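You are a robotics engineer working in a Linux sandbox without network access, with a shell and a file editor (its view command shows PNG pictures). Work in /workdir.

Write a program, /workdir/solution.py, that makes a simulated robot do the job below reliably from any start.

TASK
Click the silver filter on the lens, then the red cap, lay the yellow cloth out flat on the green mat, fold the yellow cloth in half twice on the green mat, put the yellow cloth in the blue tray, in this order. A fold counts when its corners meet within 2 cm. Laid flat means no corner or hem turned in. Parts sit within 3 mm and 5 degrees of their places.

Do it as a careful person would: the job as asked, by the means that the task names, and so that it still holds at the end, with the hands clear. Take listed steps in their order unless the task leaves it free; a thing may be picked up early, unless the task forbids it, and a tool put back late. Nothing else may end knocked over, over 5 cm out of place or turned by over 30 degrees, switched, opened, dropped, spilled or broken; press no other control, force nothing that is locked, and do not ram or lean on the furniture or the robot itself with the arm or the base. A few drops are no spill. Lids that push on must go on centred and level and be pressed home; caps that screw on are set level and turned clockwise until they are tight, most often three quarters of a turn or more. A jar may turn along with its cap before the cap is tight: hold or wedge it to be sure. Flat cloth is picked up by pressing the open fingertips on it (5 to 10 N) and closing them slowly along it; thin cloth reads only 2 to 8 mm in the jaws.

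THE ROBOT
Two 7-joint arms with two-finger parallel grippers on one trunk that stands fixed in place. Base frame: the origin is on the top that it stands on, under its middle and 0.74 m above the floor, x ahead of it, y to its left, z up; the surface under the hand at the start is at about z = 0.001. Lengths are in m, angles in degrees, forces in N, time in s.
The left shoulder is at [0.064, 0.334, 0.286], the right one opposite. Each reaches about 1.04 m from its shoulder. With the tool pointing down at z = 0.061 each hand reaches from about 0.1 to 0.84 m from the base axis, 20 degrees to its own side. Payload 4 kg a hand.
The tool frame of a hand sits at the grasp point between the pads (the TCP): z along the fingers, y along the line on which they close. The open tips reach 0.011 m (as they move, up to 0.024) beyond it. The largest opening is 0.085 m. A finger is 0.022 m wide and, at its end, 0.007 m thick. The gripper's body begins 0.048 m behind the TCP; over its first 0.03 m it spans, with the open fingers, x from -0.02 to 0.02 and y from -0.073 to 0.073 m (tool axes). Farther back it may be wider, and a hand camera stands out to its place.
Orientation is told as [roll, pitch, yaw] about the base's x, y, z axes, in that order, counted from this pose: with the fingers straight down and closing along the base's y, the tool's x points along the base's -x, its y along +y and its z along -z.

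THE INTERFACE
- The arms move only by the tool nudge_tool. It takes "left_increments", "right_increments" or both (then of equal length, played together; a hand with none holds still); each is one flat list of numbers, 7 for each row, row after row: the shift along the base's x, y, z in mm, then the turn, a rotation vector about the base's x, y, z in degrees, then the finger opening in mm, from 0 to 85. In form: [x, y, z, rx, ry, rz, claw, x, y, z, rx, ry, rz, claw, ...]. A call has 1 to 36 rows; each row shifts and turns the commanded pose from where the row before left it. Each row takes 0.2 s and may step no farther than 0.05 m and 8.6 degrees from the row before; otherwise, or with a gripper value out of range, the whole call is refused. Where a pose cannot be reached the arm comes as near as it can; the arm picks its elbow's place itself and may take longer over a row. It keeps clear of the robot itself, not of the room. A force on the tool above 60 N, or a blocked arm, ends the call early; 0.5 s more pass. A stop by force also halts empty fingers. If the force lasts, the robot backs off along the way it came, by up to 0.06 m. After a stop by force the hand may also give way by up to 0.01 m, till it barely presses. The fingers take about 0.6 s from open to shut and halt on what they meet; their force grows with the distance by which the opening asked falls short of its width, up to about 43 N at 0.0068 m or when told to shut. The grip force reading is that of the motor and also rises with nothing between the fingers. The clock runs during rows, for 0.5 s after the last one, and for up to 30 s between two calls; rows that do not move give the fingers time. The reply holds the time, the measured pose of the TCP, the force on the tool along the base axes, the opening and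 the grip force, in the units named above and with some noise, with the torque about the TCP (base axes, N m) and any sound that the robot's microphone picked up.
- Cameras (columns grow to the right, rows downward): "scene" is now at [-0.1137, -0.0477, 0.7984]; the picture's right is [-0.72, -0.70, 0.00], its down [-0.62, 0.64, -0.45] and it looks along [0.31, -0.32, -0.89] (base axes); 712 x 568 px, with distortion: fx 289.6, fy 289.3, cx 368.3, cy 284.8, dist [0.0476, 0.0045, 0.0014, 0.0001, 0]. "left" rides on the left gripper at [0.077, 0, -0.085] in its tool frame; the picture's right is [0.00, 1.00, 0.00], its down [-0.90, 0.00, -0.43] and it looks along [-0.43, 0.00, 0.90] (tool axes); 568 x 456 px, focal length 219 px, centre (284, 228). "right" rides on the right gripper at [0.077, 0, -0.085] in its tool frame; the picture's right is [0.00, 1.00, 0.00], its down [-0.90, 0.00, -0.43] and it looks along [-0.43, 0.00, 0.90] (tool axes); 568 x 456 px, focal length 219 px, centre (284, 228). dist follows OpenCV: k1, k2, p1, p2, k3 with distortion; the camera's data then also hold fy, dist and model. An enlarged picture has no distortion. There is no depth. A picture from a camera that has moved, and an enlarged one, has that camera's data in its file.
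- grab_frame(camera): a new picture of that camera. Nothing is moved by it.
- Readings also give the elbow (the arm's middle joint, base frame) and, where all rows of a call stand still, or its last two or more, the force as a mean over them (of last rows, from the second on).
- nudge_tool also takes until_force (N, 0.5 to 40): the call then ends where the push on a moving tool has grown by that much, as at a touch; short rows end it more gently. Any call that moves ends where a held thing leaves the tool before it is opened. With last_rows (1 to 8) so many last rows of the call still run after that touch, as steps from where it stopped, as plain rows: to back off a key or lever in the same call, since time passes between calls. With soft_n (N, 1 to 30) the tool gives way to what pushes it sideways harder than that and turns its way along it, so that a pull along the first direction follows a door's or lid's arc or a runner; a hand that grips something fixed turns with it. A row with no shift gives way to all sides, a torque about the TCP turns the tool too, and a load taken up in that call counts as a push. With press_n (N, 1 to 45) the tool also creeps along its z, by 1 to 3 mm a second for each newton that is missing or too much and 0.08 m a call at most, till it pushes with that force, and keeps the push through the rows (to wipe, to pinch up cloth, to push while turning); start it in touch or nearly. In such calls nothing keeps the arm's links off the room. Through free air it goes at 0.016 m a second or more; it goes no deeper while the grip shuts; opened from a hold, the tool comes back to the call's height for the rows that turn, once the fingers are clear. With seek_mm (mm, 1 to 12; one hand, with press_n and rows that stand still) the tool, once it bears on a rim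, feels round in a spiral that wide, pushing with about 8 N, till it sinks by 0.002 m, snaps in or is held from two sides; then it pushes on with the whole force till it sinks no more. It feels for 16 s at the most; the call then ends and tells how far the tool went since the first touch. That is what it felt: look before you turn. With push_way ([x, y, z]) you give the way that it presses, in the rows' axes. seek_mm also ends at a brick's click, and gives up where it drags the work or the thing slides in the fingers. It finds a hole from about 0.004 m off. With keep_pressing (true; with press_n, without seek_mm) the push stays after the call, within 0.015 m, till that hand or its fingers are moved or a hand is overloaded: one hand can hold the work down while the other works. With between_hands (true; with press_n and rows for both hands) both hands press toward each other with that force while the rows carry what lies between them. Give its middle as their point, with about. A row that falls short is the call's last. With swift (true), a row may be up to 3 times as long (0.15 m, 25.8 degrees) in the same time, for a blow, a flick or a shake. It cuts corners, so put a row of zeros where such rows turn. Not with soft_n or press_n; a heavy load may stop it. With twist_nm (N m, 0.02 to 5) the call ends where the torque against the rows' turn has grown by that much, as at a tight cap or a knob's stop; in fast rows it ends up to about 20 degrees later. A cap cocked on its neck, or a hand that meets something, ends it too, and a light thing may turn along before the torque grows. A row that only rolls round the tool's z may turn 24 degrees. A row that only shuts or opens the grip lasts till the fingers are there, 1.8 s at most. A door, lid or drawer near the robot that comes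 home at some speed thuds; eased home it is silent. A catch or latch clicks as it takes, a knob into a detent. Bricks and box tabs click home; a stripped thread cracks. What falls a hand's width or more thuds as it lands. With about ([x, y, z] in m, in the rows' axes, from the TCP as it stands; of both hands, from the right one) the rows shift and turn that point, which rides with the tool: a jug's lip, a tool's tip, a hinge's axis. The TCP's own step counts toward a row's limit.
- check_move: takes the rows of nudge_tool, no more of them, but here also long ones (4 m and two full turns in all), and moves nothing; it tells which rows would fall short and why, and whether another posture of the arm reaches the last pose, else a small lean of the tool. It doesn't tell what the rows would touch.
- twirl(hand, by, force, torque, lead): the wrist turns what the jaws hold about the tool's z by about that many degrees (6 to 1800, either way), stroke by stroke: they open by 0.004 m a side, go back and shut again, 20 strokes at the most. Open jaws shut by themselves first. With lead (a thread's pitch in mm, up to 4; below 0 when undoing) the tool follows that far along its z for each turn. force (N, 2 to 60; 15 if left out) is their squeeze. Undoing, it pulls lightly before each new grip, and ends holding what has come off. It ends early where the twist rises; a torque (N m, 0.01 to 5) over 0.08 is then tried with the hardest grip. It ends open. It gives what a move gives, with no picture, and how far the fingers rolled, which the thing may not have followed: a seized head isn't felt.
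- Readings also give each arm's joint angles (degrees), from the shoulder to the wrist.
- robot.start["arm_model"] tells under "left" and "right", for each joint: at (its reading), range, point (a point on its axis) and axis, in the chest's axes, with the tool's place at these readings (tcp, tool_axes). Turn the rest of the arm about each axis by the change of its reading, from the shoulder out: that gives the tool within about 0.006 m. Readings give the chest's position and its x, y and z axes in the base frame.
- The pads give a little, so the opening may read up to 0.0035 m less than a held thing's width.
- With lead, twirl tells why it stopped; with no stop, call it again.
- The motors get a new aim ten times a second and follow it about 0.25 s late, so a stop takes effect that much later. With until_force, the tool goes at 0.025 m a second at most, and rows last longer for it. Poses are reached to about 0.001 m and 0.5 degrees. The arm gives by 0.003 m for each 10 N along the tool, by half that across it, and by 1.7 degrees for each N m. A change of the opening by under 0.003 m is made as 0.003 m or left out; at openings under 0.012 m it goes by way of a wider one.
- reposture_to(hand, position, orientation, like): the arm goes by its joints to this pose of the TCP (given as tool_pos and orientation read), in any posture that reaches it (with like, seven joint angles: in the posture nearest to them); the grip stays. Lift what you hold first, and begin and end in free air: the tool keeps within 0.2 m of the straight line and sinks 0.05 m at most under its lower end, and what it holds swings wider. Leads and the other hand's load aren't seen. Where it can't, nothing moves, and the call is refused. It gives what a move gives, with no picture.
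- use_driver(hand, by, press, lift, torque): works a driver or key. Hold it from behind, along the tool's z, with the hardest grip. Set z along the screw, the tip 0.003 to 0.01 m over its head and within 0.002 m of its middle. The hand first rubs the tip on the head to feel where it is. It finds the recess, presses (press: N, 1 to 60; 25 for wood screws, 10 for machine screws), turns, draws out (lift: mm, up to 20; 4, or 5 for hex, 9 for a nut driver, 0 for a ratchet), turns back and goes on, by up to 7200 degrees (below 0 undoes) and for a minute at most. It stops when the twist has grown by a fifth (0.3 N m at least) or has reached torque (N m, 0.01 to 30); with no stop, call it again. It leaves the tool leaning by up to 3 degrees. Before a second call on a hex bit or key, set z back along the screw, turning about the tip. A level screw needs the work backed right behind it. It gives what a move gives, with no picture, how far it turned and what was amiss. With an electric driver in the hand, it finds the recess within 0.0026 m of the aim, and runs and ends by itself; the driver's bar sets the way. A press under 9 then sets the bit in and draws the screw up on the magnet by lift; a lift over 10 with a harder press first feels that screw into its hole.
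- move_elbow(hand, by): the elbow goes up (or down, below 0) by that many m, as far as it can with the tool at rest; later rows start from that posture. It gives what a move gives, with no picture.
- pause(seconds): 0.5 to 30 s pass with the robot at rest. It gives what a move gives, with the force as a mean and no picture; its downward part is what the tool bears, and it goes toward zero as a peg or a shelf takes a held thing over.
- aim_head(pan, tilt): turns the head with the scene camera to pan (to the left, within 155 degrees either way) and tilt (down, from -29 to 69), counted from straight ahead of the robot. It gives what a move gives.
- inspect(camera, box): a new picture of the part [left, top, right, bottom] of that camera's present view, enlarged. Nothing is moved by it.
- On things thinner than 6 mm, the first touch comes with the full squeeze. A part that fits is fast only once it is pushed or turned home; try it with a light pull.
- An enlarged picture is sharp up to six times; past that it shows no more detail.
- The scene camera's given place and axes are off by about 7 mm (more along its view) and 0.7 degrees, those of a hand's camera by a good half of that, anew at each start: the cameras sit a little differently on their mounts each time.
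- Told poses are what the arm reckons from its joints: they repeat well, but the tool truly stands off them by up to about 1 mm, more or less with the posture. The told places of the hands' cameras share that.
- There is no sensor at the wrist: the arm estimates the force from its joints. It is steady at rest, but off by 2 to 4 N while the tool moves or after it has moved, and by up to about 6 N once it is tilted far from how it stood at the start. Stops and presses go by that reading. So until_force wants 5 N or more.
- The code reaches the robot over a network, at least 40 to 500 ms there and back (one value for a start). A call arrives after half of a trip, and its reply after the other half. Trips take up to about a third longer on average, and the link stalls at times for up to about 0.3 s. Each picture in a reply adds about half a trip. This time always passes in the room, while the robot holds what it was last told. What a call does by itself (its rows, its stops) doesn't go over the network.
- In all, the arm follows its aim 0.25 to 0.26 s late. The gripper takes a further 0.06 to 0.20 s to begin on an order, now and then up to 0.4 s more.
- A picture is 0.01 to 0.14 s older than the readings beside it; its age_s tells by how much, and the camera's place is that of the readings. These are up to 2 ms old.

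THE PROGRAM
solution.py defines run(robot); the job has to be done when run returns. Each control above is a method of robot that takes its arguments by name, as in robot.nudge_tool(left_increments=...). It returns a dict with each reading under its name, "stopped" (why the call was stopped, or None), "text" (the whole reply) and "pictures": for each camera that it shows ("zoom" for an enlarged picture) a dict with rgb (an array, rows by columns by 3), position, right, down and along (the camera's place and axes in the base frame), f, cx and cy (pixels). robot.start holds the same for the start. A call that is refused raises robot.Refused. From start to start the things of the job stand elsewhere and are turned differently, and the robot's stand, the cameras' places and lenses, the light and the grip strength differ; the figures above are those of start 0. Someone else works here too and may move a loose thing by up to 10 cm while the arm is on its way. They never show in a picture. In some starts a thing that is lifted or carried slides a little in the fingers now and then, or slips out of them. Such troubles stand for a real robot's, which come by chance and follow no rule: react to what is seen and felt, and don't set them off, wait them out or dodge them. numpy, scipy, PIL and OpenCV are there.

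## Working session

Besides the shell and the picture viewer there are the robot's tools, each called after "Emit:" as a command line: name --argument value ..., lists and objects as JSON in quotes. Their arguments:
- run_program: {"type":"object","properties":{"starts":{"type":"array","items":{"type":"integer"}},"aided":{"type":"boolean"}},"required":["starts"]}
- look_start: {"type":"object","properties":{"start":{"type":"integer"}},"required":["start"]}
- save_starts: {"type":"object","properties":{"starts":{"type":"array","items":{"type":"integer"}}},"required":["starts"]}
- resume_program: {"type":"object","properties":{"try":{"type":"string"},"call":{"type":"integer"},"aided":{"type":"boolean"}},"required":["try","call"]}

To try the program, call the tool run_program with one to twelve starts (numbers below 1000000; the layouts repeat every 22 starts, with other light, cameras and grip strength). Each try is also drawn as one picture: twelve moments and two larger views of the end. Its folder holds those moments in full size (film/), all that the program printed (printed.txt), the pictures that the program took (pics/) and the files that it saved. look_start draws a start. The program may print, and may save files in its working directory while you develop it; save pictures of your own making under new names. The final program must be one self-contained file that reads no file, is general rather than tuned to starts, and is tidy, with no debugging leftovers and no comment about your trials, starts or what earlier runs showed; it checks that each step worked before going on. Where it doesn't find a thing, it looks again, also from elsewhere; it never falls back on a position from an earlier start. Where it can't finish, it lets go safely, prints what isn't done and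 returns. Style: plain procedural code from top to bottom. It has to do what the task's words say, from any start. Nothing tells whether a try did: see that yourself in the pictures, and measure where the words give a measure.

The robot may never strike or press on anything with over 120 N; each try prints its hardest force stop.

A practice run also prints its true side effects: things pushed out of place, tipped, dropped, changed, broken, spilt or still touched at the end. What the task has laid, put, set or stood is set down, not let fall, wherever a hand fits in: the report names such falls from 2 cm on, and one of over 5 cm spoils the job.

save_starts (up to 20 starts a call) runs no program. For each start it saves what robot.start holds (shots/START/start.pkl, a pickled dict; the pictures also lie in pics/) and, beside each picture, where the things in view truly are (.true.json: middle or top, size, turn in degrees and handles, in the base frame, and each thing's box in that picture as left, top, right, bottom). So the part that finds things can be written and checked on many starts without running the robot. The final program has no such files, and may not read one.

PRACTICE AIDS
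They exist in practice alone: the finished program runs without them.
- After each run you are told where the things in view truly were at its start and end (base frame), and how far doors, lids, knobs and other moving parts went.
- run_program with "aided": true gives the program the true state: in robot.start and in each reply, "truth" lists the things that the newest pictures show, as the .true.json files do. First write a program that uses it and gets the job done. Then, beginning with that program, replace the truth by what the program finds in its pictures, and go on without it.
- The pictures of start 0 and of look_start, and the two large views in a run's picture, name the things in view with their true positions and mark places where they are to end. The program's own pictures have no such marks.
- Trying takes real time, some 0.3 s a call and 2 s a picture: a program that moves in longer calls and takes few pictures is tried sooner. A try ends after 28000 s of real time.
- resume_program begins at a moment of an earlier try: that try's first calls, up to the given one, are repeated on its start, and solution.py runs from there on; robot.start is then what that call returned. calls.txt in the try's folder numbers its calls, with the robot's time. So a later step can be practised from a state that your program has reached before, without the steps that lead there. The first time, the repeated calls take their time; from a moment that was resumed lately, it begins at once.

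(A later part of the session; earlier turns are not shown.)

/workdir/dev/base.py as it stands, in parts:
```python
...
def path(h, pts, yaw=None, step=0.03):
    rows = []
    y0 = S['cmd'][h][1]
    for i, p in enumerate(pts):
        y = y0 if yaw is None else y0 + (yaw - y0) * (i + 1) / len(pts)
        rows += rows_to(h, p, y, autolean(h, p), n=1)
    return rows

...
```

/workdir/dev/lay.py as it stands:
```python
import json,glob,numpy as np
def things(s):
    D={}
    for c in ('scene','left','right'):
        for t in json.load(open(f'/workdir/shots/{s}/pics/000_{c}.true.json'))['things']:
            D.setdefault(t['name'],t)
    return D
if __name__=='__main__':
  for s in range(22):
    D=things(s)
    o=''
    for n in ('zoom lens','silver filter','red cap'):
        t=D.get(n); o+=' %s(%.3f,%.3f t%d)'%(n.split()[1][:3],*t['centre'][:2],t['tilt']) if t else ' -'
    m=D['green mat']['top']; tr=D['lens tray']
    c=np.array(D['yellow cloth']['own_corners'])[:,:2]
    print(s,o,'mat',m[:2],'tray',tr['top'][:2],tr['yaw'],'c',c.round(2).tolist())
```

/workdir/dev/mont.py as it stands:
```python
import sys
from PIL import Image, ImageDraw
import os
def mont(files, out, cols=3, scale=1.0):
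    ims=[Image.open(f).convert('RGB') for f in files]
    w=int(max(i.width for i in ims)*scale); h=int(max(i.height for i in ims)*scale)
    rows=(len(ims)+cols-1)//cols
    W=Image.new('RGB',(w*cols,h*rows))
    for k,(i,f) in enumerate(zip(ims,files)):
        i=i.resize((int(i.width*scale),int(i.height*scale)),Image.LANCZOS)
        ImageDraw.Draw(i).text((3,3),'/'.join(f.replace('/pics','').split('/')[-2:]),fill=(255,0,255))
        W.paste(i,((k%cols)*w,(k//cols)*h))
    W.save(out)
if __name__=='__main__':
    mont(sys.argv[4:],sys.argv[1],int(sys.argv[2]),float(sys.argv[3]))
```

View /workdir/my/m.png

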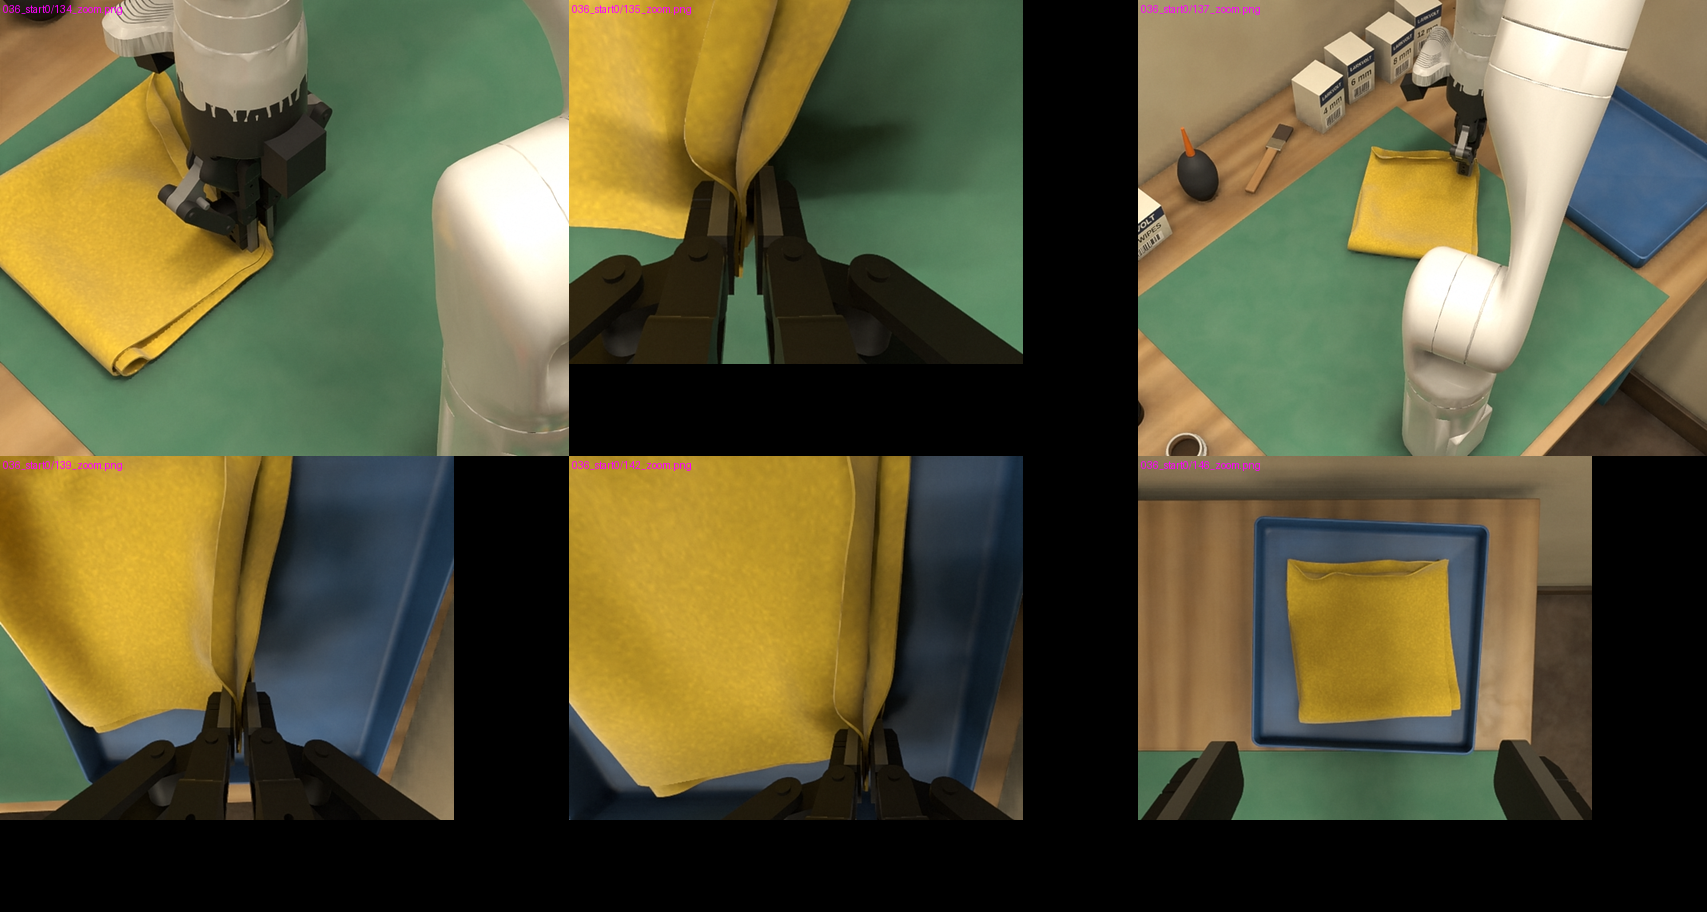

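```bash
cd /workdir && python3 dev/lay.py && cat > dev/map.py <<'EOF'
import numpy as np, cv2, sys
sys.path.insert(0,'/workdir/dev')
from lay import things
tiles=[]
for s in range(22):
    D=things(s); im=np.full((330,420,3),255,np.uint8)
    px=lambda p:(int(140-(p[1])*280+10), int(250-p[0]*350*0.8))
    px=lambda p:(int(130-p[1]*300), int(250-p[0]*300))
    def box(c,sz,yaw,col):
        a=np.radians(yaw); R=np.array([[np.cos(a),-np.sin(a)],[np.sin(a),np.cos(a)]])
        cv2.polylines(im,[np.array([px(np.array(c[:2])+R@(np.array(k)*np.array(sz[:2])/2)) for k in ((1,1),(1,-1),(-1,-1),(-1,1))])],True,col,1)
    m=D['green mat']; box(m['top'],m['size'],m['yaw'],(0,160,0))
    m=D['lens tray']; box(m['top'],m['size'],m['yaw'],(255,0,0))
    for b in ((0.06,0.33),(0.06,-0.33),(0,0)): cv2.circle(im,px(b),14,(120,120,120),-1)
    cv2.circle(im,px((0.06,0.33)),int(0.8*300),(200,200,200),1)
    cv2.circle(im,px((0.06,-0.33)),int(0.2*300),(200,200,200),1)
    for n,col in (('zoom lens',(0,0,0)),('silver filter',(180,180,180)),('red cap',(0,0,255))):
        if n in D: cv2.circle(im,px(D[n]['centre']),7,col,-1)
    c=D['yellow cloth']
    cv2.fillPoly(im,[np.array([px(p) for p in c['corners']])],(0,220,240))
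    for i,p in enumerate(c['own_corners']): cv2.circle(im,px(p),2,(0,0,0),-1); cv2.putText(im,str(i),px(p),0,0.5,(0,0,200),1)
    cv2.putText(im,str(s),(5,20),0,0.7,(0,0,0),2)
    tiles.append(im[60:310])
while len(tiles)%4: tiles.append(tiles[0]*0)
cv2.imwrite('/workdir/my/m.png',np.vstack([np.hstack(tiles[i:i+4]) for i in range(0,len(tiles),4)]))
EOF
python3 dev/map.py
```

```text
0  len(0.356,-0.072 t0) fil(0.258,-0.094 t0) cap(0.036,-0.140 t3) mat [0.228, -0.43] tray [0.14, -0.83] -93.0 c [[0.08, -0.45], [0.16, -0.63], [0.35, -0.38], [0.37, -0.28]]
1  len(0.279,-0.128 t0) fil(0.104,-0.129 t0) cap(0.191,-0.051 t0) mat [0.228, -0.43] tray [0.116, -0.829] -92.0 c [[0.04, -0.46], [0.14, -0.63], [0.29, -0.35], [0.31, -0.25]]
2  len(0.224,-0.127 t0) fil(0.352,-0.070 t0) cap(0.133,-0.030 t0) mat [0.228, -0.43] tray [0.195, -0.834] -86.0 c [[0.06, -0.48], [0.18, -0.63], [0.3, -0.33], [0.3, -0.23]]
3  len(0.227,-0.059 t0) fil(0.128,-0.099 t0) cap(0.020,-0.126 t0) mat [0.228, -0.43] tray [0.145, -0.835] -87.0 c [[0.1, -0.55], [0.24, -0.68], [0.32, -0.38], [0.31, -0.28]]
4  len(0.031,-0.120 t0) fil(0.328,-0.086 t0) cap(0.101,-0.037 t0) mat [0.228, -0.43] tray [0.108, -0.834] -89.0 c [[0.16, -0.56], [0.33, -0.66], [0.34, -0.34], [0.3, -0.25]]
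5  len(0.299,-0.083 t0) fil(0.148,-0.071 t0) cap(0.052,-0.103 t0) mat [0.228, -0.43] tray [0.142, -0.843] -88.0 c [[0.14, -0.51], [0.32, -0.6], [0.3, -0.28], [0.26, -0.19]]
6  len(0.150,-0.025 t0) fil(0.165,-0.125 t0) cap(0.010,-0.111 t0) mat [0.228, -0.43] tray [0.104, -0.839] -91.0 c [[0.05, -0.47], [0.19, -0.61], [0.28, -0.31], [0.27, -0.21]]
7  len(0.348,-0.041 t0) fil(0.174,-0.042 t0) cap(0.083,-0.083 t0) mat [0.228, -0.38] tray [0.158, -0.793] -89.0 c [[0.12, -0.52], [0.3, -0.6], [0.27, -0.29], [0.23, -0.19]]
8  len(0.320,-0.108 t0) fil(0.175,-0.077 t0) cap(0.033,-0.103 t0) mat [0.228, -0.43] tray [0.244, -0.833] -88.0 c [[0.09, -0.48], [0.2, -0.64], [0.34, -0.36], [0.35, -0.25]]
9  len(0.220,-0.100 t0) fil(0.315,-0.089 t0) cap(0.056,-0.096 t0) mat [0.228, -0.43] tray [0.137, -0.838] -89.0 c [[0.06, -0.55], [0.21, -0.68], [0.28, -0.37], [0.26, -0.27]]
10  len(0.255,-0.070 t0) fil(0.011,-0.098 t3) cap(0.167,0.002 t0) mat [0.228, -0.38] tray [0.137, -0.777] -89.0 c [[0.1, -0.44], [0.24, -0.57], [0.32, -0.27], [0.31, -0.16]]
11  len(0.290,-0.135 t0) fil(0.143,-0.120 t0) cap(0.167,0.017 t0) mat [0.228, -0.43] tray [0.16, -0.837] -90.0 c [[0.06, -0.53], [0.21, -0.66], [0.28, -0.36], [0.27, -0.25]]
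12  len(0.211,-0.022 t0) fil(0.109,0.015 t0) cap(0.030,-0.094 t3) mat [0.228, -0.38] tray [0.116, -0.776] -92.0 c [[0.1, -0.43], [0.24, -0.58], [0.33, -0.28], [0.33, -0.18]]
13  len(0.218,-0.102 t0) fil(0.383,-0.082 t0) cap(0.118,-0.020 t0) mat [0.228, -0.43] tray [0.142, -0.832] -95.0 c [[0.11, -0.52], [0.27, -0.63], [0.31, -0.32], [0.28, -0.22]]
14  len(0.224,-0.127 t0) fil(0.390,-0.061 t0) cap(0.077,-0.094 t0) mat [0.228, -0.43] tray [0.168, -0.824] -90.0 c [[0.1, -0.51], [0.26, -0.64], [0.31, -0.33], [0.29, -0.22]]
15  len(0.247,-0.045 t3) fil(0.051,0.086 t0) cap(0.146,0.046 t0) mat [0.228, -0.33] tray [0.156, -0.736] -89.0 c [[0.11, -0.4], [0.23, -0.57], [0.37, -0.29], [0.38, -0.18]]
16  len(0.327,-0.115 t0) fil(0.238,-0.057 t0) cap(0.063,-0.083 t0) mat [0.228, -0.43] tray [0.14, -0.829] -87.0 c [[0.06, -0.53], [0.2, -0.67], [0.29, -0.37], [0.28, -0.27]]
17  len(0.316,-0.112 t0) fil(0.220,-0.070 t0) cap(0.136,-0.069 t0) mat [0.228, -0.43] tray [0.256, -0.835] -85.0 c [[0.1, -0.44], [0.2, -0.62], [0.36, -0.35], [0.38, -0.25]]
18  len(0.270,0.001 t0) fil(0.131,0.046 t0) cap(0.123,-0.033 t0) mat [0.228, -0.33] tray [0.137, -0.74] -87.0 c [[0.16, -0.43], [0.35, -0.51], [0.32, -0.2], [0.27, -0.1]]
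19  len(0.258,-0.101 t0) fil(0.188,-0.049 t0) cap(0.019,-0.102 t0) mat [0.228, -0.43] tray [0.148, -0.835] -90.0 c [[0.1, -0.49], [0.24, -0.63], [0.33, -0.33], [0.32, -0.22]]
20  len(0.355,-0.100 t0) fil(0.073,-0.121 t0) cap(0.182,-0.106 t0) mat [0.228, -0.43] tray [0.13, -0.835] -88.0 c [[0.1, -0.48], [0.19, -0.66], [0.37, -0.4], [0.4, -0.3]]
21  len(0.221,-0.414 t0) fil(0.351,-0.466 t0) cap(0.262,-0.517 t0) mat [0.172, -0.07] tray [0.306, 0.344] 88.0 c [[0.24, 0.06], [0.05, 0.13], [0.1, -0.18], [0.16, -0.27]]
```

View /workdir/my/m.png

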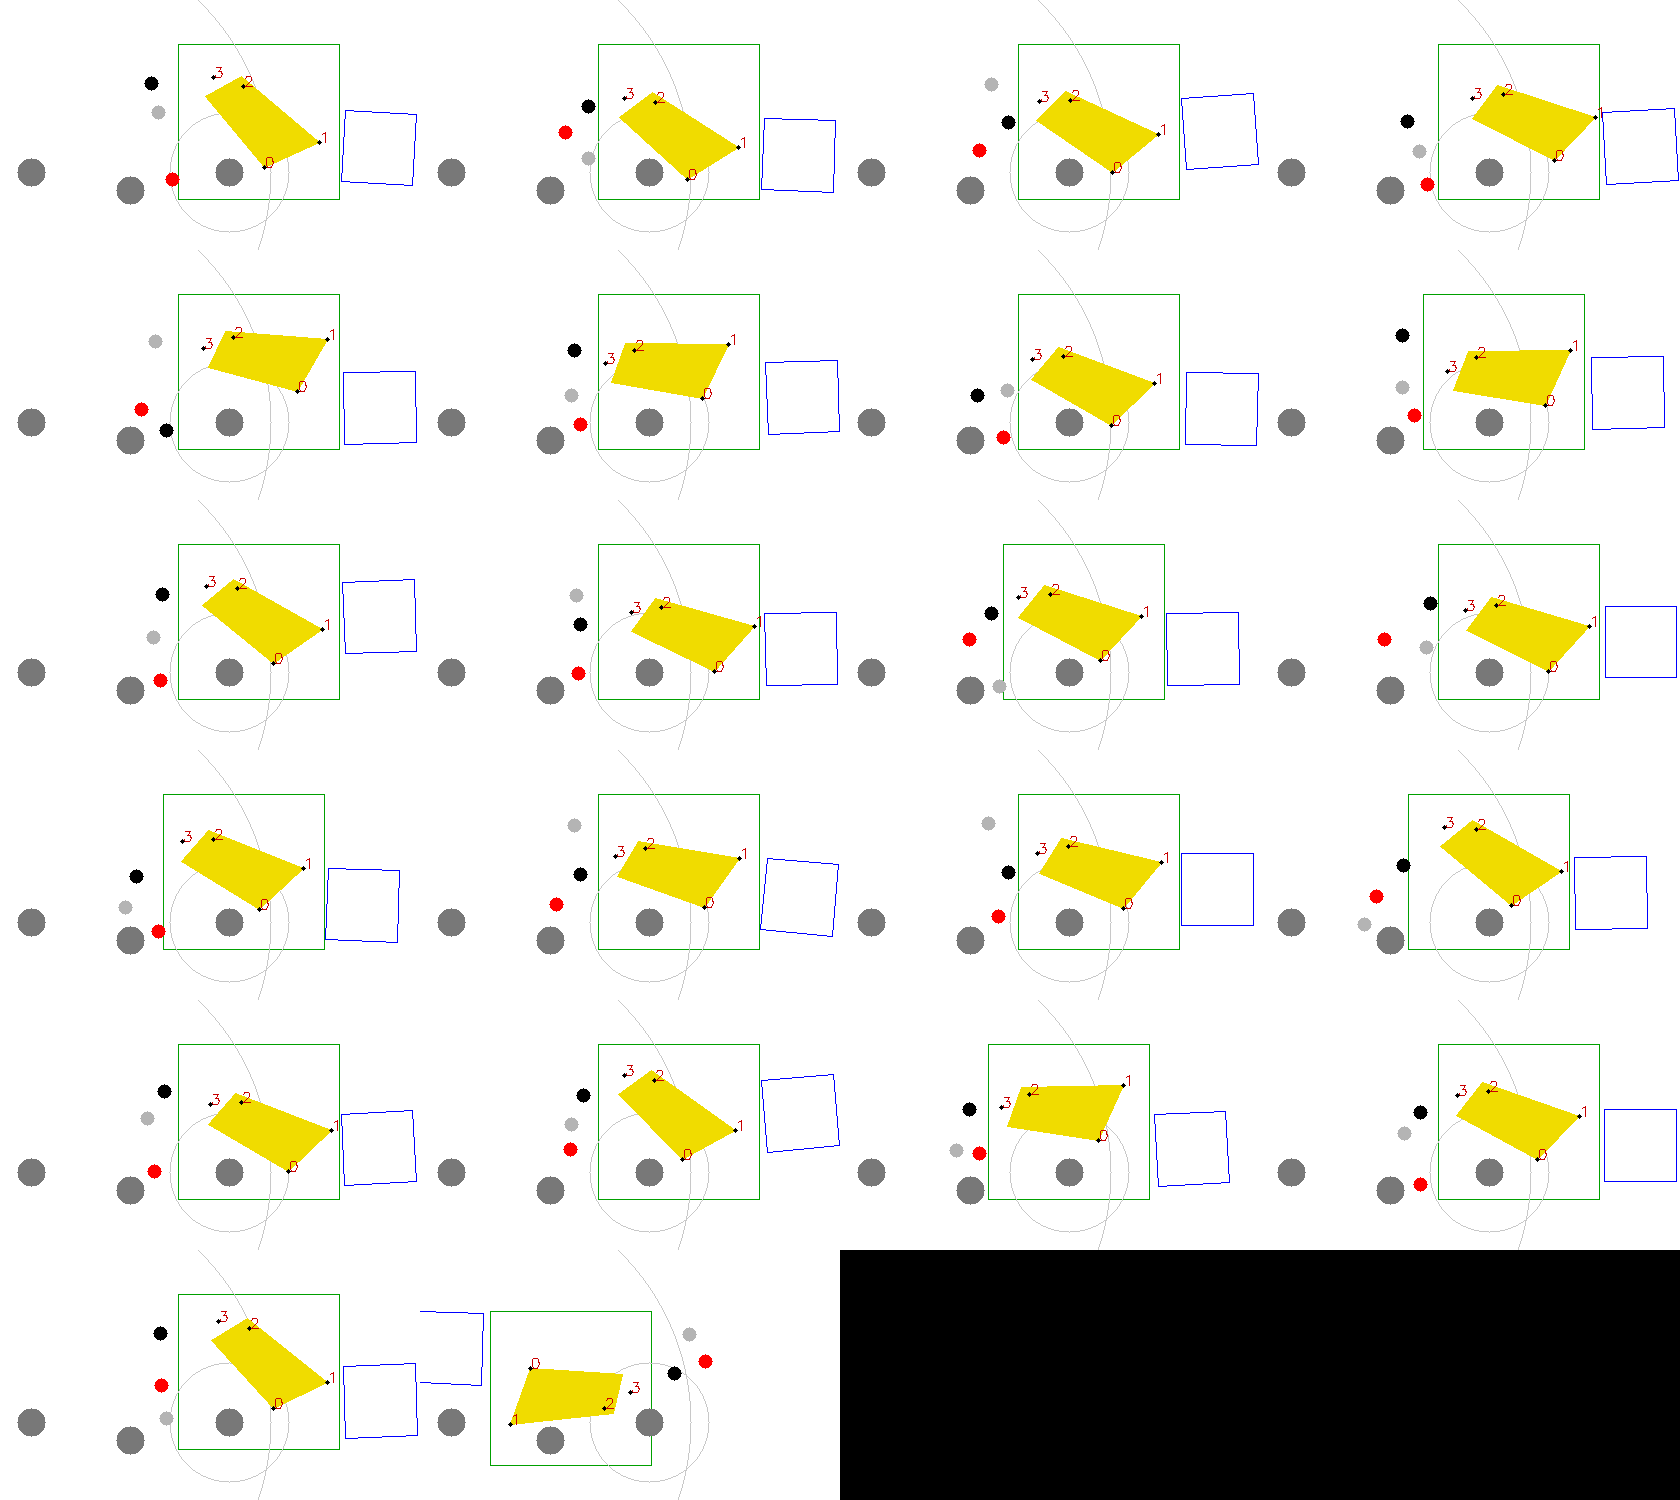

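```bash
cd /workdir && python3 -c "
import pickle,numpy as np
for s in range(24):
    d=pickle.load(open(f'shots/{s}/start.pkl','rb'))
    print(s,d['left_tool_pos'],d['left_orientation'],d['left_joint angles'][6],d['right_tool_pos'],d['right_orientation'],d['right_joint angles'][6],d['head pan, tilt'],d['pictures']['scene']['position'],d['pictures']['scene']['f'],d['pictures']['left']['f'],d['pictures']['right']['f'], d['chest position'])
print(d.keys()); print({k:(v if k!='rgb' else v.shape) for k,v in d['pictures']['left'].items()});print({k:(v if k!='rgb' else v.shape) for k,v in d['pictures']['scene'].items()})
"; python3 dev/mont.py my/m.png 3 1 shots/21/pics/000_scene.png shots/21/pics/000_left.png shots/21/pics/000_right.png; python3 -c "
import sys; sys.path.insert(0,'dev')
from lay import things
for k,v in things(21).items(): print(k,v)"
```

```text
0 [0.458, -0.044, 0.3729] [0.0, -0.1, 0.0] 139.6 [0.4196, -0.4663, 0.338] [-0.1, -0.1, 0.1] -147.6 [-45.8, 63.3] [-0.1137 -0.0477  0.7984] 289.6 218.8 218.8 [-0.0001, -0.0001, 0.2858]
1 [0.5393, -0.0654, 0.2944] [0.0, 0.0, 0.1] 135.9 [0.3579, -0.4676, 0.3607] [0.1, -0.2, 0.0] -154.2 [-43.7, 62.2] [-0.1109 -0.047   0.7996] 256.6 218.8 218.8 [-0.0001, 0.0001, 0.2859]
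2 [0.457, -0.05, 0.3731] [0.0, 0.0, 0.0] 131.8 [0.4399, -0.6242, 0.3239] [0.0, -0.1, 0.0] -134.0 [-56.4, 67.8] [-0.1267 -0.0501  0.7933] 290.2 218.8 218.8 [0.0, 0.0, 0.2859]
3 [0.4573, -0.048, 0.373] [0.0, 0.0, 0.0] 138.5 [0.3794, -0.4998, 0.3443] [0.0, 0.0, 0.0] -147.1 [-52.9, 61.4] [-0.1184 -0.0549  0.8005] 303.8 218.8 218.8 [-0.0, -0.0, 0.2858]
4 [0.4596, -0.0149, 0.3676] [0.0, 0.0, 0.0] 135.1 [0.3974, -0.4847, 0.3422] [0.1, 0.0, 0.0] -146.9 [-45.5, 60.7] [-0.1111 -0.0498  0.8014] 340.0 218.8 218.8 [-0.0002, 0.0, 0.2858]
5 [0.4584, -0.0277, 0.3619] [0.0, 0.1, 0.1] 140.0 [0.5063, -0.5253, 0.2733] [0.0, 0.0, 0.0] -140.8 [-37.4, 61.6] [-0.1054 -0.0418  0.8004] 342.4 218.8 218.8 [0.0001, -0.0, 0.2858]
6 [0.4585, -0.0363, 0.3732] [0.0, 0.0, 0.0] 139.4 [0.4359, -0.5431, 0.3054] [0.0, 0.0, 0.0] -138.4 [-54.6, 61.5] [-0.1201 -0.0561  0.8004] 282.9 218.8 218.8 [-0.0001, -0.0001, 0.2858]
7 [0.4575, -0.0473, 0.3728] [0.0, 0.0, 0.1] 137.6 [0.4235, -0.4383, 0.3275] [0.0, 0.0, 0.0] -150.2 [-43.6, 61.6] [-0.1103 -0.0473  0.8003] 310.1 218.8 218.8 [0.0001, -0.0001, 0.2857]
8 [0.457, -0.0512, 0.3733] [0.0, 0.0, 0.0] 131.7 [0.4056, -0.4234, 0.3095] [0.0, 0.0, 0.0] -135.2 [-59.8, 58.1] [-0.1232 -0.0632  0.8046] 267.4 218.8 218.8 [0.0001, 0.0, 0.2859]
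9 [0.4601, -0.0171, 0.3644] [0.0, -0.1, 0.1] 140.5 [0.4573, -0.5554, 0.3353] [0.0, 0.0, 0.0] -135.8 [-54.7, 60.5] [-0.1195 -0.0573  0.8017] 327.9 218.8 218.8 [0.0001, 0.0001, 0.2855]
10 [0.4576, -0.0401, 0.3725] [0.0, 0.0, 0.0] 138.1 [0.4293, -0.4578, 0.2705] [0.1, -0.2, 0.0] -142.0 [-46.3, 60.5] [-0.1116 -0.0506  0.8016] 324.5 218.8 218.8 [0.0001, -0.0002, 0.2858]
11 [0.4543, -0.0725, 0.3655] [0.0, 0.0, 0.0] 137.8 [0.4616, -0.5412, 0.3113] [0.0, -0.1, 0.0] -139.9 [-57.4, 60.9] [-0.1226 -0.0587  0.8012] 255.7 218.8 218.8 [0.0001, -0.0, 0.2857]
12 [0.4568, -0.0501, 0.3725] [0.0, 0.1, 0.0] 137.4 [0.3771, -0.5501, 0.3357] [0.0, 0.1, 0.1] -139.8 [-56.0, 65.6] [-0.1246 -0.0526  0.7958] 287.1 218.8 218.8 [-0.0002, -0.0, 0.2857]
13 [0.4549, -0.0656, 0.3729] [0.0, 0.0, 0.0] 136.2 [0.4351, -0.5615, 0.3322] [0.0, 0.0, 0.1] -138.9 [-53.5, 58.4] [-0.1168 -0.0585  0.8043] 298.4 218.8 218.8 [-0.0, 0.0001, 0.2859]
14 [0.4563, -0.0583, 0.3728] [0.0, 0.0, 0.1] 136.7 [0.4326, -0.4747, 0.2701] [0.0, 0.0, 0.0] -146.4 [-43.5, 62.1] [-0.1106 -0.0469  0.7998] 270.9 218.8 218.8 [-0.0, -0.0001, 0.2861]
15 [0.451, -0.0902, 0.2906] [-0.1, 0.0, 0.0] 129.6 [0.4844, -0.521, 0.3057] [-0.1, -0.1, 0.0] -141.5 [-42.9, 64.5] [-0.1124 -0.0441  0.797 ] 259.0 218.8 218.8 [-0.0, 0.0002, 0.2857]
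16 [0.4557, -0.0621, 0.3727] [0.0, 0.0, 0.1] 136.5 [0.4317, -0.4707, 0.3325] [-0.2, 0.0, 0.1] -143.5 [-42.8, 61.6] [-0.1096 -0.0467  0.8003] 345.0 218.8 218.8 [-0.0001, 0.0002, 0.2857]
17 [0.4596, -0.001, 0.3729] [0.0, 0.0, 0.0] 139.7 [0.4291, -0.6262, 0.2856] [0.0, 0.0, 0.0] -135.5 [-47.3, 63.0] [-0.1147 -0.0491  0.7987] 291.3 218.8 218.8 [0.0001, 0.0001, 0.2858]
18 [0.4557, -0.0643, 0.373] [0.0, 0.0, 0.1] 130.5 [0.3916, -0.4901, 0.3308] [-0.2, 0.1, 0.1] -148.2 [-52.5, 65.8] [-0.1216 -0.05    0.7955] 332.1 218.8 218.8 [-0.0001, -0.0001, 0.2858]
19 [0.5397, -0.0608, 0.2898] [0.1, 0.0, -0.1] 137.9 [0.4281, -0.6179, 0.287] [0.1, -0.1, 0.0] -136.4 [-45.8, 61.4] [-0.1119 -0.0494  0.8006] 320.7 218.8 218.8 [-0.0001, 0.0002, 0.2857]
20 [0.3693, -0.0709, 0.3732] [0.0, 0.0, 0.0] 128.6 [0.444, -0.5299, 0.3071] [0.0, 0.0, 0.1] -139.6 [-55.0, 62.9] [-0.1215 -0.0549  0.7988] 333.6 218.8 218.8 [-0.0, -0.0002, 0.2857]
21 [0.4584, -0.0318, 0.3731] [0.0, 0.0, 0.0] 142.2 [0.4054, -0.6129, 0.2883] [0.0, 0.0, -0.1] -135.9 [-4.8, 68.2] [-0.1005 -0.0049  0.7929] 353.6 218.8 218.8 [-0.0, -0.0001, 0.2858]
22 [0.4566, -0.0519, 0.3723] [0.0, 0.1, 0.0] 137.2 [0.4069, -0.6183, 0.3049] [0.0, 0.0, 0.0] -135.8 [-45.5, 63.3] [-0.1135 -0.0475  0.7983] 302.1 218.8 218.8 [0.0001, -0.0001, 0.2859]
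23 [0.4593, -0.0296, 0.3723] [0.0, -0.1, -0.3] 134.0 [0.382, -0.4852, 0.3504] [0.0, 0.0, 0.0] -150.2 [-49.5, 60.3] [-0.1143 -0.0535  0.8019] 363.9 218.8 218.8 [0.0001, 0.0001, 0.2859]
dict_keys(['stopped', 'text', 'time', 'left_tool_pos', 'left_orientation', 'left_force', 'left_moment', 'left_gripper_width', 'left_grip_force', 'left_joint angles', 'left_elbow', 'right_tool_pos', 'right_orientation', 'right_force', 'right_moment', 'right_gripper_width', 'right_grip_force', 'right_joint angles', 'right_elbow', 'chest position', 'chest axes', 'head pan, tilt', 'pictures', 'arm_model'])
{'position': array([ 0.3819, -0.029 ,  0.4571]), 'right': array([0.0048, 1.    , 0.0012]), 'down': array([ 0.9015, -0.0049,  0.4327]), 'along': array([ 0.4327, -0.001 , -0.9016]), 'f': 218.8, 'cx': 284.0, 'cy': 228.0, 'age_s': 0.048, 'rgb': (456, 568, 3)}
{'position': array([-0.1143, -0.0535,  0.8019]), 'right': array([-0.7603, -0.6496,  0.    ]), 'down': array([-0.5645,  0.6606, -0.4949]), 'along': array([ 0.3215, -0.3763, -0.8689]), 'f': 363.9, 'cx': 368.3, 'cy': 284.8, 'fy': 363.6, 'dist': array([0.0476, 0.0045, 0.0014, 0.0001, 0.    ]), 'model': 'radial', 'age_s': 0.032, 'rgb': (568, 712, 3)}
zoom lens {'name': 'zoom lens', 'centre': [0.221, -0.414, 0.033], 'size': [0.046, 0.046, 0.066], 'yaw': -91.0, 'tilt': 0, 'foot_top_z': [0.0, 0.066], 'box': [513, 248, 544, 277]}
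silver filter {'name': 'silver filter', 'centre': [0.351, -0.466, 0.011], 'size': [0.05, 0.05, 0.022], 'yaw': 24.0, 'tilt': 0, 'foot_top_z': [0.0, 0.022], 'box': [521, 208, 543, 229]}
red cap {'name': 'red cap', 'centre': [0.262, -0.517, 0.007], 'size': [0.05, 0.05, 0.014], 'yaw': 67.0, 'tilt': 0, 'foot_top_z': [0.0, 0.014], 'box': [549, 238, 574, 258]}
yellow cloth {'name': 'yellow cloth', 'centre': [0.142, -0.064, 0.012], 'corners': [[0.24, 0.064, 0.015], [0.051, 0.131, 0.003], [0.087, -0.21, 0.015], [0.22, -0.243, 0.016]], 'top_z': 0.03, 'own_corners': [[0.24, 0.064, 0.015], [0.051, 0.131, 0.003], [0.105, -0.181, 0.003], [0.16, -0.269, 0.011]], 'lies_open': 0.43, 'box': [297, 270, 469, 356]}
green mat {'name': 'green mat', 'top': [0.172, -0.07, 0.002], 'size': [0.536, 0.516], 'yaw': -90.0}
lens tray {'name': 'lens tray', 'top': [0.306, 0.344, 0.004], 'size': [0.239, 0.239], 'yaw': 88.0}
red patch plug {'name': 'red patch plug', 'centre': [0.402, -0.585, 0.008], 'size': [0.015, 0.017, 0.05], 'yaw': 155.0, 'tilt': 90, 'foot_top_z': [0.0, 0.015], 'box': [562, 194, 584, 202]}
white patch plug {'name': 'white patch plug', 'centre': [0.367, -0.63, 0.008], 'size': [0.015, 0.017, 0.05], 'yaw': 155.0, 'tilt': 90, 'foot_top_z': [0.0, 0.015], 'box': [584, 205, 606, 212]}
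yellow patch plug {'name': 'yellow patch plug', 'centre': [0.332, -0.575, 0.008], 'size': [0.015, 0.017, 0.05], 'yaw': 155.0, 'tilt': 90, 'foot_top_z': [0.0, 0.015], 'box': [565, 219, 588, 226]}
green patch plug {'name': 'green patch plug', 'centre': [0.297, -0.62, 0.008], 'size': [0.015, 0.017, 0.05], 'yaw': 155.0, 'tilt': 90, 'foot_top_z': [0.0, 0.015], 'box': [588, 229, 611, 236]}
blue patch plug {'name': 'blue patch plug', 'centre': [0.262, -0.595, 0.008], 'size': [0.015, 0.017, 0.05], 'yaw': 155.0, 'tilt': 90, 'foot_top_z': [0.0, 0.015], 'box': [582, 242, 606, 250]}
```

View /workdir/my/m.png

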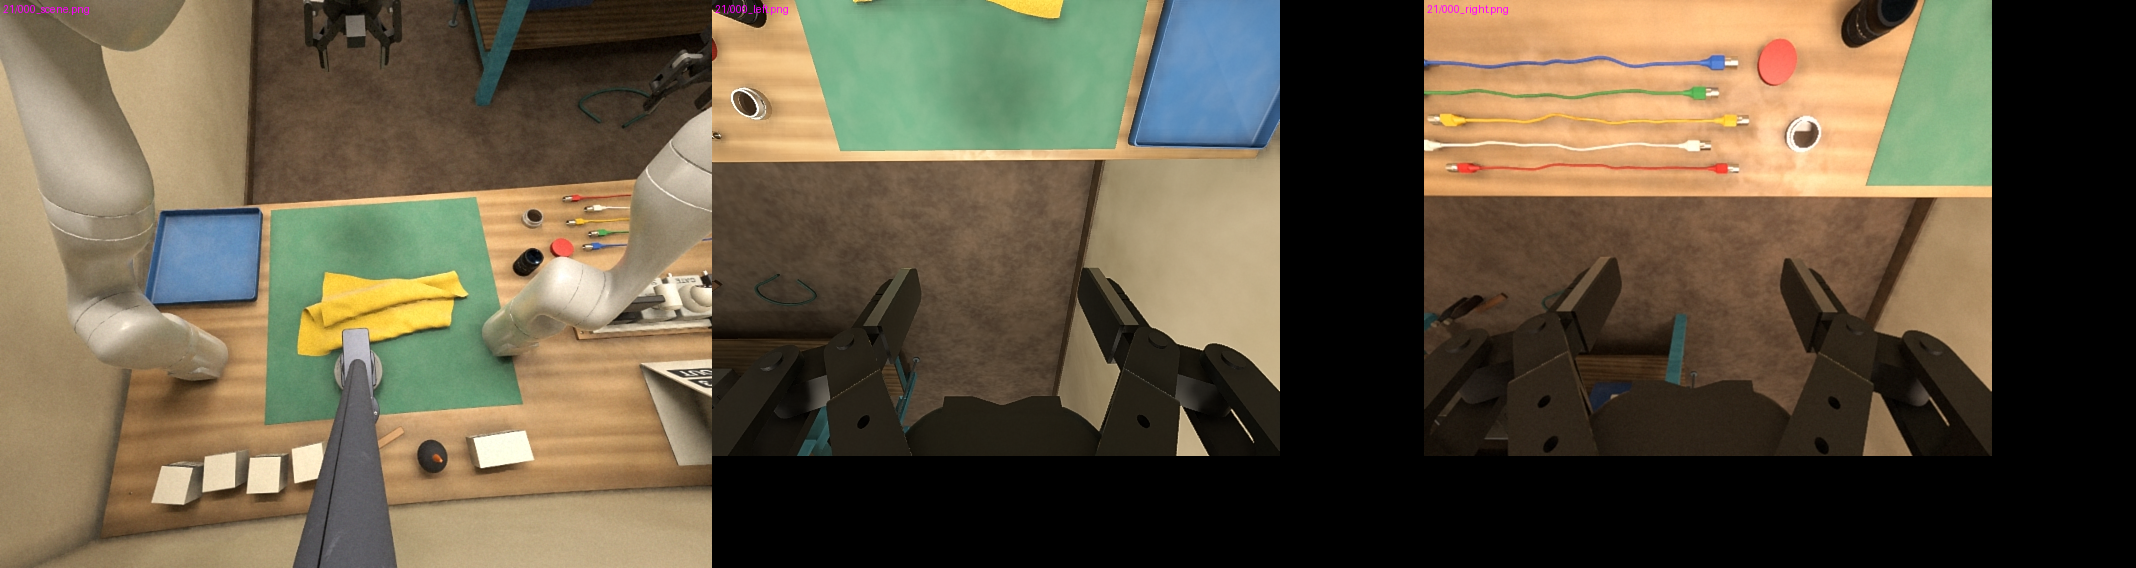

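```bash
cd /workdir && cat runs/036_start0/pics/146_zoom.json; echo; cat runs/036_start0/pics/137_zoom.json; echo; ls runs/036_start0/pics; cat runs/036_start0/pics/*147*.json | cut -c1-600
mkdir -p src && cat > src/a_motion.py <<'EOF'
"""Click the filter and the cap on the lens, lay the cloth flat, fold it twice and put it in the tray.

A hand's pose is [x, y, z, yaw, lean x, lean y]: the place of the shut fingertips, the turn about the
vertical (0: closing along y) and the way that the fingers lean from straight down, in degrees.
"""
import cv2
import numpy as np
from scipy.optimize import least_squares
from scipy.spatial.transform import Rotation

HANDS = ('right', 'left')
FOOT = {'right': np.array([0.06, -0.33]), 'left': np.array([0.06, 0.33])}
SHOULDER_Z, UPPER_ARM, FOREARM, WRIST_TO_TIP, TCP_TO_TIP = 0.286, 0.421, 0.314, 0.334, 0.024
DOWN = np.diag([-1.0, 1.0, -1.0])
UP = np.array([0.0, 0.0, 1.0])

robot = None
readings = {}
opening = {}


class Trouble(Exception):
    """A step went wrong."""


# ---------------------------------------------------------------- geometry

def unit(degrees):
    return np.array([np.cos(np.radians(degrees)), np.sin(np.radians(degrees))])


def heading(v):
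    return float(np.degrees(np.arctan2(v[1], v[0])))


def length(v):
    return float(np.linalg.norm(v))


def direction(v):
    return np.asarray(v, float) / max(length(v), 1e-9)


def wrapped(degrees):
    return (degrees + 180) % 360 - 180


def other(hand):
    return HANDS[1 - HANDS.index(hand)]


def tool_axes(pose):
    lean = Rotation.from_rotvec([pose[5], -pose[4], 0], degrees=True)
    return (lean * Rotation.from_euler('z', pose[3], degrees=True)).as_matrix() @ DOWN


def shifted(pose, xy=(0, 0), z=0.0):
    return pose + [xy[0], xy[1], z, 0, 0, 0]


def at_height(pose, z):
    return shifted(pose, z=z - pose[2])


def tip_shortfall(width):
    """How much higher the fingertips stand at this opening (mm) than when shut, in m."""
    return 0.057 * (0.9947 - np.sqrt(1 - ((width / 2 - 5.86) / 57) ** 2))


# ---------------------------------------------------------------- the arms

def arm_points(hand, pose):
    """Shoulder, elbow and wrist for this pose with the elbow up, and whether the joints allow it."""
    fingers = tool_axes(pose)[:, 2]
    shoulder = np.array([*FOOT[hand], SHOULDER_Z])
    wrist = pose[:3] - WRIST_TO_TIP * fingers
    span = length(wrist - shoulder)
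    along = (wrist - shoulder) / span
    reach = np.clip((UPPER_ARM ** 2 - FOREARM ** 2 + span ** 2) / (2 * span), 0, UPPER_ARM)
    elbow = shoulder + reach * along + np.sqrt(UPPER_ARM ** 2 - reach ** 2) * direction(UP - along[2] * along)
    bend = np.degrees(np.arccos(np.clip(direction(wrist - elbow) @ fingers, -1, 1)))
    possible = 0.272 < span < 0.715 and bend < 110 and length((wrist - shoulder)[:2]) > 0.17
    return shoulder, elbow, wrist, possible


def azimuth(hand, pose):
    return heading(pose[:2] - WRIST_TO_TIP * tool_axes(pose)[:2, 2] - FOOT[hand])


def wound(hand, pose):
    """The same pose with its yaw counted within the travel of the last joint."""
    pose = np.array(pose, float)
    pose[3] -= 360 * np.floor((pose[3] - azimuth(hand, pose)) / 360)
    return pose


def leaning(hand, tip, yaw, way=None):
    """The pose at this tip with the least lean along `way` (by default toward the arm's foot) that is in reach."""
    way = direction(np.asarray(tip[:2]) - FOOT[hand] if way is None else way)
    for lean in sorted(np.arange(-50, 51), key=abs):
        pose = np.array([*tip, yaw, *(lean * way)], float)
        if arm_points(hand, pose)[3]:
            return pose
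    return np.array([*tip, yaw, 0, 0], float)


def where(hand):
    axes = Rotation.from_euler('xyz', readings[hand + '_orientation'], degrees=True).as_matrix() @ DOWN
    fingers = axes[:, 2]
    lean = direction(fingers[:2]) * np.degrees(np.arccos(np.clip(-fingers[2], -1, 1)))
    pose = np.array([*(np.array(readings[hand + '_tool_pos']) + TCP_TO_TIP * fingers), 0, *lean])
    spin = tool_axes(pose).T @ axes
    last_joint = readings[hand + '_joint angles'][6] * (1 if hand == 'right' else -1)
    about = azimuth(hand, pose) + 180 + last_joint
    pose[3] = about + wrapped(heading([spin[1, 1], spin[0, 1]]) - about)
    return pose


def note(reply):
    readings.update(reply)
    return reply


def rows_through(ways, step, turn=8.0):
    """Rows that take the hands in step through their lists of poses; a seventh number sets the opening."""
    last = {hand: where(hand) for hand in ways}
    grip = dict(opening)
    rows = {hand: [] for hand in ways}
    for goals in zip(*ways.values()):
        count = 1
        for hand, goal in zip(ways, goals):
            change = goal[:6] - last[hand]
            swing = np.hypot(change[3], 1.2 * length(change[4:]))
            count = max(count, np.ceil(length(change[:3]) / step), np.ceil(swing / turn))
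        for hand, goal in zip(ways, goals):
            grip[hand] = goal[6] if len(goal) > 6 else grip[hand]
            poses = np.linspace(last[hand], goal[:6], int(count) + 1)
            for a, b in zip(poses, poses[1:]):
                before, after = tool_axes(a), tool_axes(b)
                shift = b[:3] - a[:3] - TCP_TO_TIP * (after - before)[:, 2]
                spin = Rotation.from_matrix(after @ before.T).as_rotvec(degrees=True)
                rows[hand].append([*(1000 * shift), *spin, grip[hand]])
            last[hand] = goal[:6]
    return rows


def increments(rows, first=0):
    return {hand + '_increments': [float(v) for row in rows[hand][first:first + 36] for v in row] for hand in rows}


def play(rows, **options):
    """Runs the rows; tells whether they all ran."""
    for first in range(0, len(next(iter(rows.values()))), 36):
        reply = note(robot.nudge_tool(**increments(rows, first), **options))
        for hand in rows:
            opening[hand] = rows[hand][first:first + 36][-1][6]
        if reply['stopped'] or 'out of reach' in reply['text']:
            return False
    return True


def move(ways, step=0.04, **options):
    return play(rows_through(ways, step), **options)


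def in_reach(ways):
    rows = rows_through(ways, step=1.0, turn=60.0)
    return 'fall short' not in robot.check_move(**increments(rows))['text']


def gripping(pose, width):
    return np.append(pose[:6], width)


def route(hand, goal, clear=0.16):
    """Poses that lead over everything on the table, and in front of the robot's feet, to the goal."""
    start = where(hand)
    height = max(clear, min(start[2], goal[2]))
    ends = [at_height(pose[:6], max(pose[2], height)) for pose in (start, goal)]
    front = [np.array([max(pose[0], 0.28), pose[1], pose[2], pose[3]]) for pose in ends]
    across = [leaning(hand, point[:3], point[3]) for point in np.linspace(*front, 4)]
    first, final = (0 if pose[0] < 0.28 else 1 for pose in ends)
    return [ends[0]] + across[first:4 - final] + [ends[1], goal[:6]]


def travel(goals, width=None, **options):
    ways = {hand: route(hand, goal, **options) for hand, goal in goals.items()}
    longest = max(len(way) for way in ways.values())
    for hand, way in ways.items():
        way[-2:-2] = [way[-2]] * (longest - len(way))
        if width is not None:
            way[1] = gripping(way[1], width)
    if not move(ways):
        raise Trouble('a hand did not get to its place')
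EOF
cat > dev/dbg.py <<'EOF'

np.set_printoptions(precision=4, suppress=True, linewidth=200)
_play = play
def play(rows, **options):
    ok = _play(rows, **options)
    extra = [l for l in readings['text'].split('\n') if not l.startswith(('time', 'left_', 'right_', 'chest', 'head', 'left joints', 'right joints'))]
    if extra and 'as much as was asked' not in extra[0]: print('   !', readings['time'], extra)
    return ok
def say(h, tag=''):
    r = readings
    print(tag, 't', r['time'], h, where(h), 'F', r[h + '_force'], 'w', r[h + '_gripper_width'], r[h + '_grip_force'], 'q', r[h + '_joint angles'])
def truth(r, name='yellow cloth'):
    for t in r.get('truth', []):
        if t['name'] == name: return t
def begin(r):
    global robot
    robot = r
    note(robot.start if 'left_tool_pos' in robot.start else robot.pause(seconds=0.5))
    for h in HANDS: opening[h] = 0.0 if readings[h + '_grip_force'] > 5 else min(85.0, 1000 * readings[h + '_gripper_width'])
EOF
cat > dev/c1.py <<'EOF'
def run(r):
    begin(r)
    m = np.array(truth(robot.start, 'green mat')['top'])
    A = m[1] < -0.2
    yc = -0.36 if A else -0.0
    def view(h, x, y, yaw, z=0.30):
        return wound(h, [x, y, z, yaw, *(-20 * unit(yaw))])
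    def shot(h):
        say(h); robot.grab_frame(camera=h)
    travel({'left': leaning('left', [0.35, 0.25, 0.3], 120)})
    for yaw in (90, 180, 270):
        travel({'right': view('right', 0.33 if yaw == 180 else 0.3, (yc if A else -0.12) + (0.04 if yaw == 90 else -0.04 if yaw == 270 else 0), yaw)}); shot('right')
        robot.inspect(camera='right', box=[106, 60, 462, 346])
    yp = -0.06 if A else -0.45
    travel({'right': view('right', 0.24, yp - 0.04, 270, 0.26)}); shot('right')
    robot.inspect(camera='right', box=[106, 60, 462, 346])
    travel({'right': leaning('right', [0.3, -0.6, 0.25], 180)})
    robot.grab_frame(camera='scene')
    for yaw in (90, 180, 250):
        travel({'left': view('left', 0.33 if yaw == 180 else 0.3, -0.13 if A else 0.05, yaw, 0.26)}); shot('left')
EOF
cat src/a_motion.py dev/dbg.py dev/c1.py > solution.py
```

```text
{"position": [0.1394, -0.8227, 0.406], "right": [-1.0, -0.0041, -0.0003], "down": [-0.0041, 0.9959, 0.0907], "along": [-0.0001, 0.0907, -0.9959], "f": 437.6, "cx": 286.0, "cy": 278.0, "age_s": 0.022}
{"position": [-0.1137, -0.0477, 0.7984], "right": [-0.7174, -0.6967, 0.0], "down": [-0.6222, 0.6407, -0.4498], "along": [0.3133, -0.3227, -0.8931], "f": 874.4, "cx": 312.6, "cy": 475.4, "age_s": 0.036}
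123_scene.json
123_scene.png
124_scene.json
124_scene.png
133_scene.json
133_scene.png
134_zoom.json
134_zoom.png
135_zoom.json
135_zoom.png
137_zoom.json
137_zoom.png
139_zoom.json
139_zoom.png
142_zoom.json
142_zoom.png
146_zoom.json
146_zoom.png
147_scene.json
147_scene.png
{"position": [-0.1137, -0.0477, 0.7984], "right": [-0.7173, -0.6967, 0.0], "down": [-0.6223, 0.6407, -0.4498], "along": [0.3134, -0.3226, -0.8931], "f": 289.6, "cx": 368.3, "cy": 284.8, "fy": 289.3, "dist": [0.0476, 0.0045, 0.0014, 0.0001, 0], "model": "radial", "age_s": 0.044}
```

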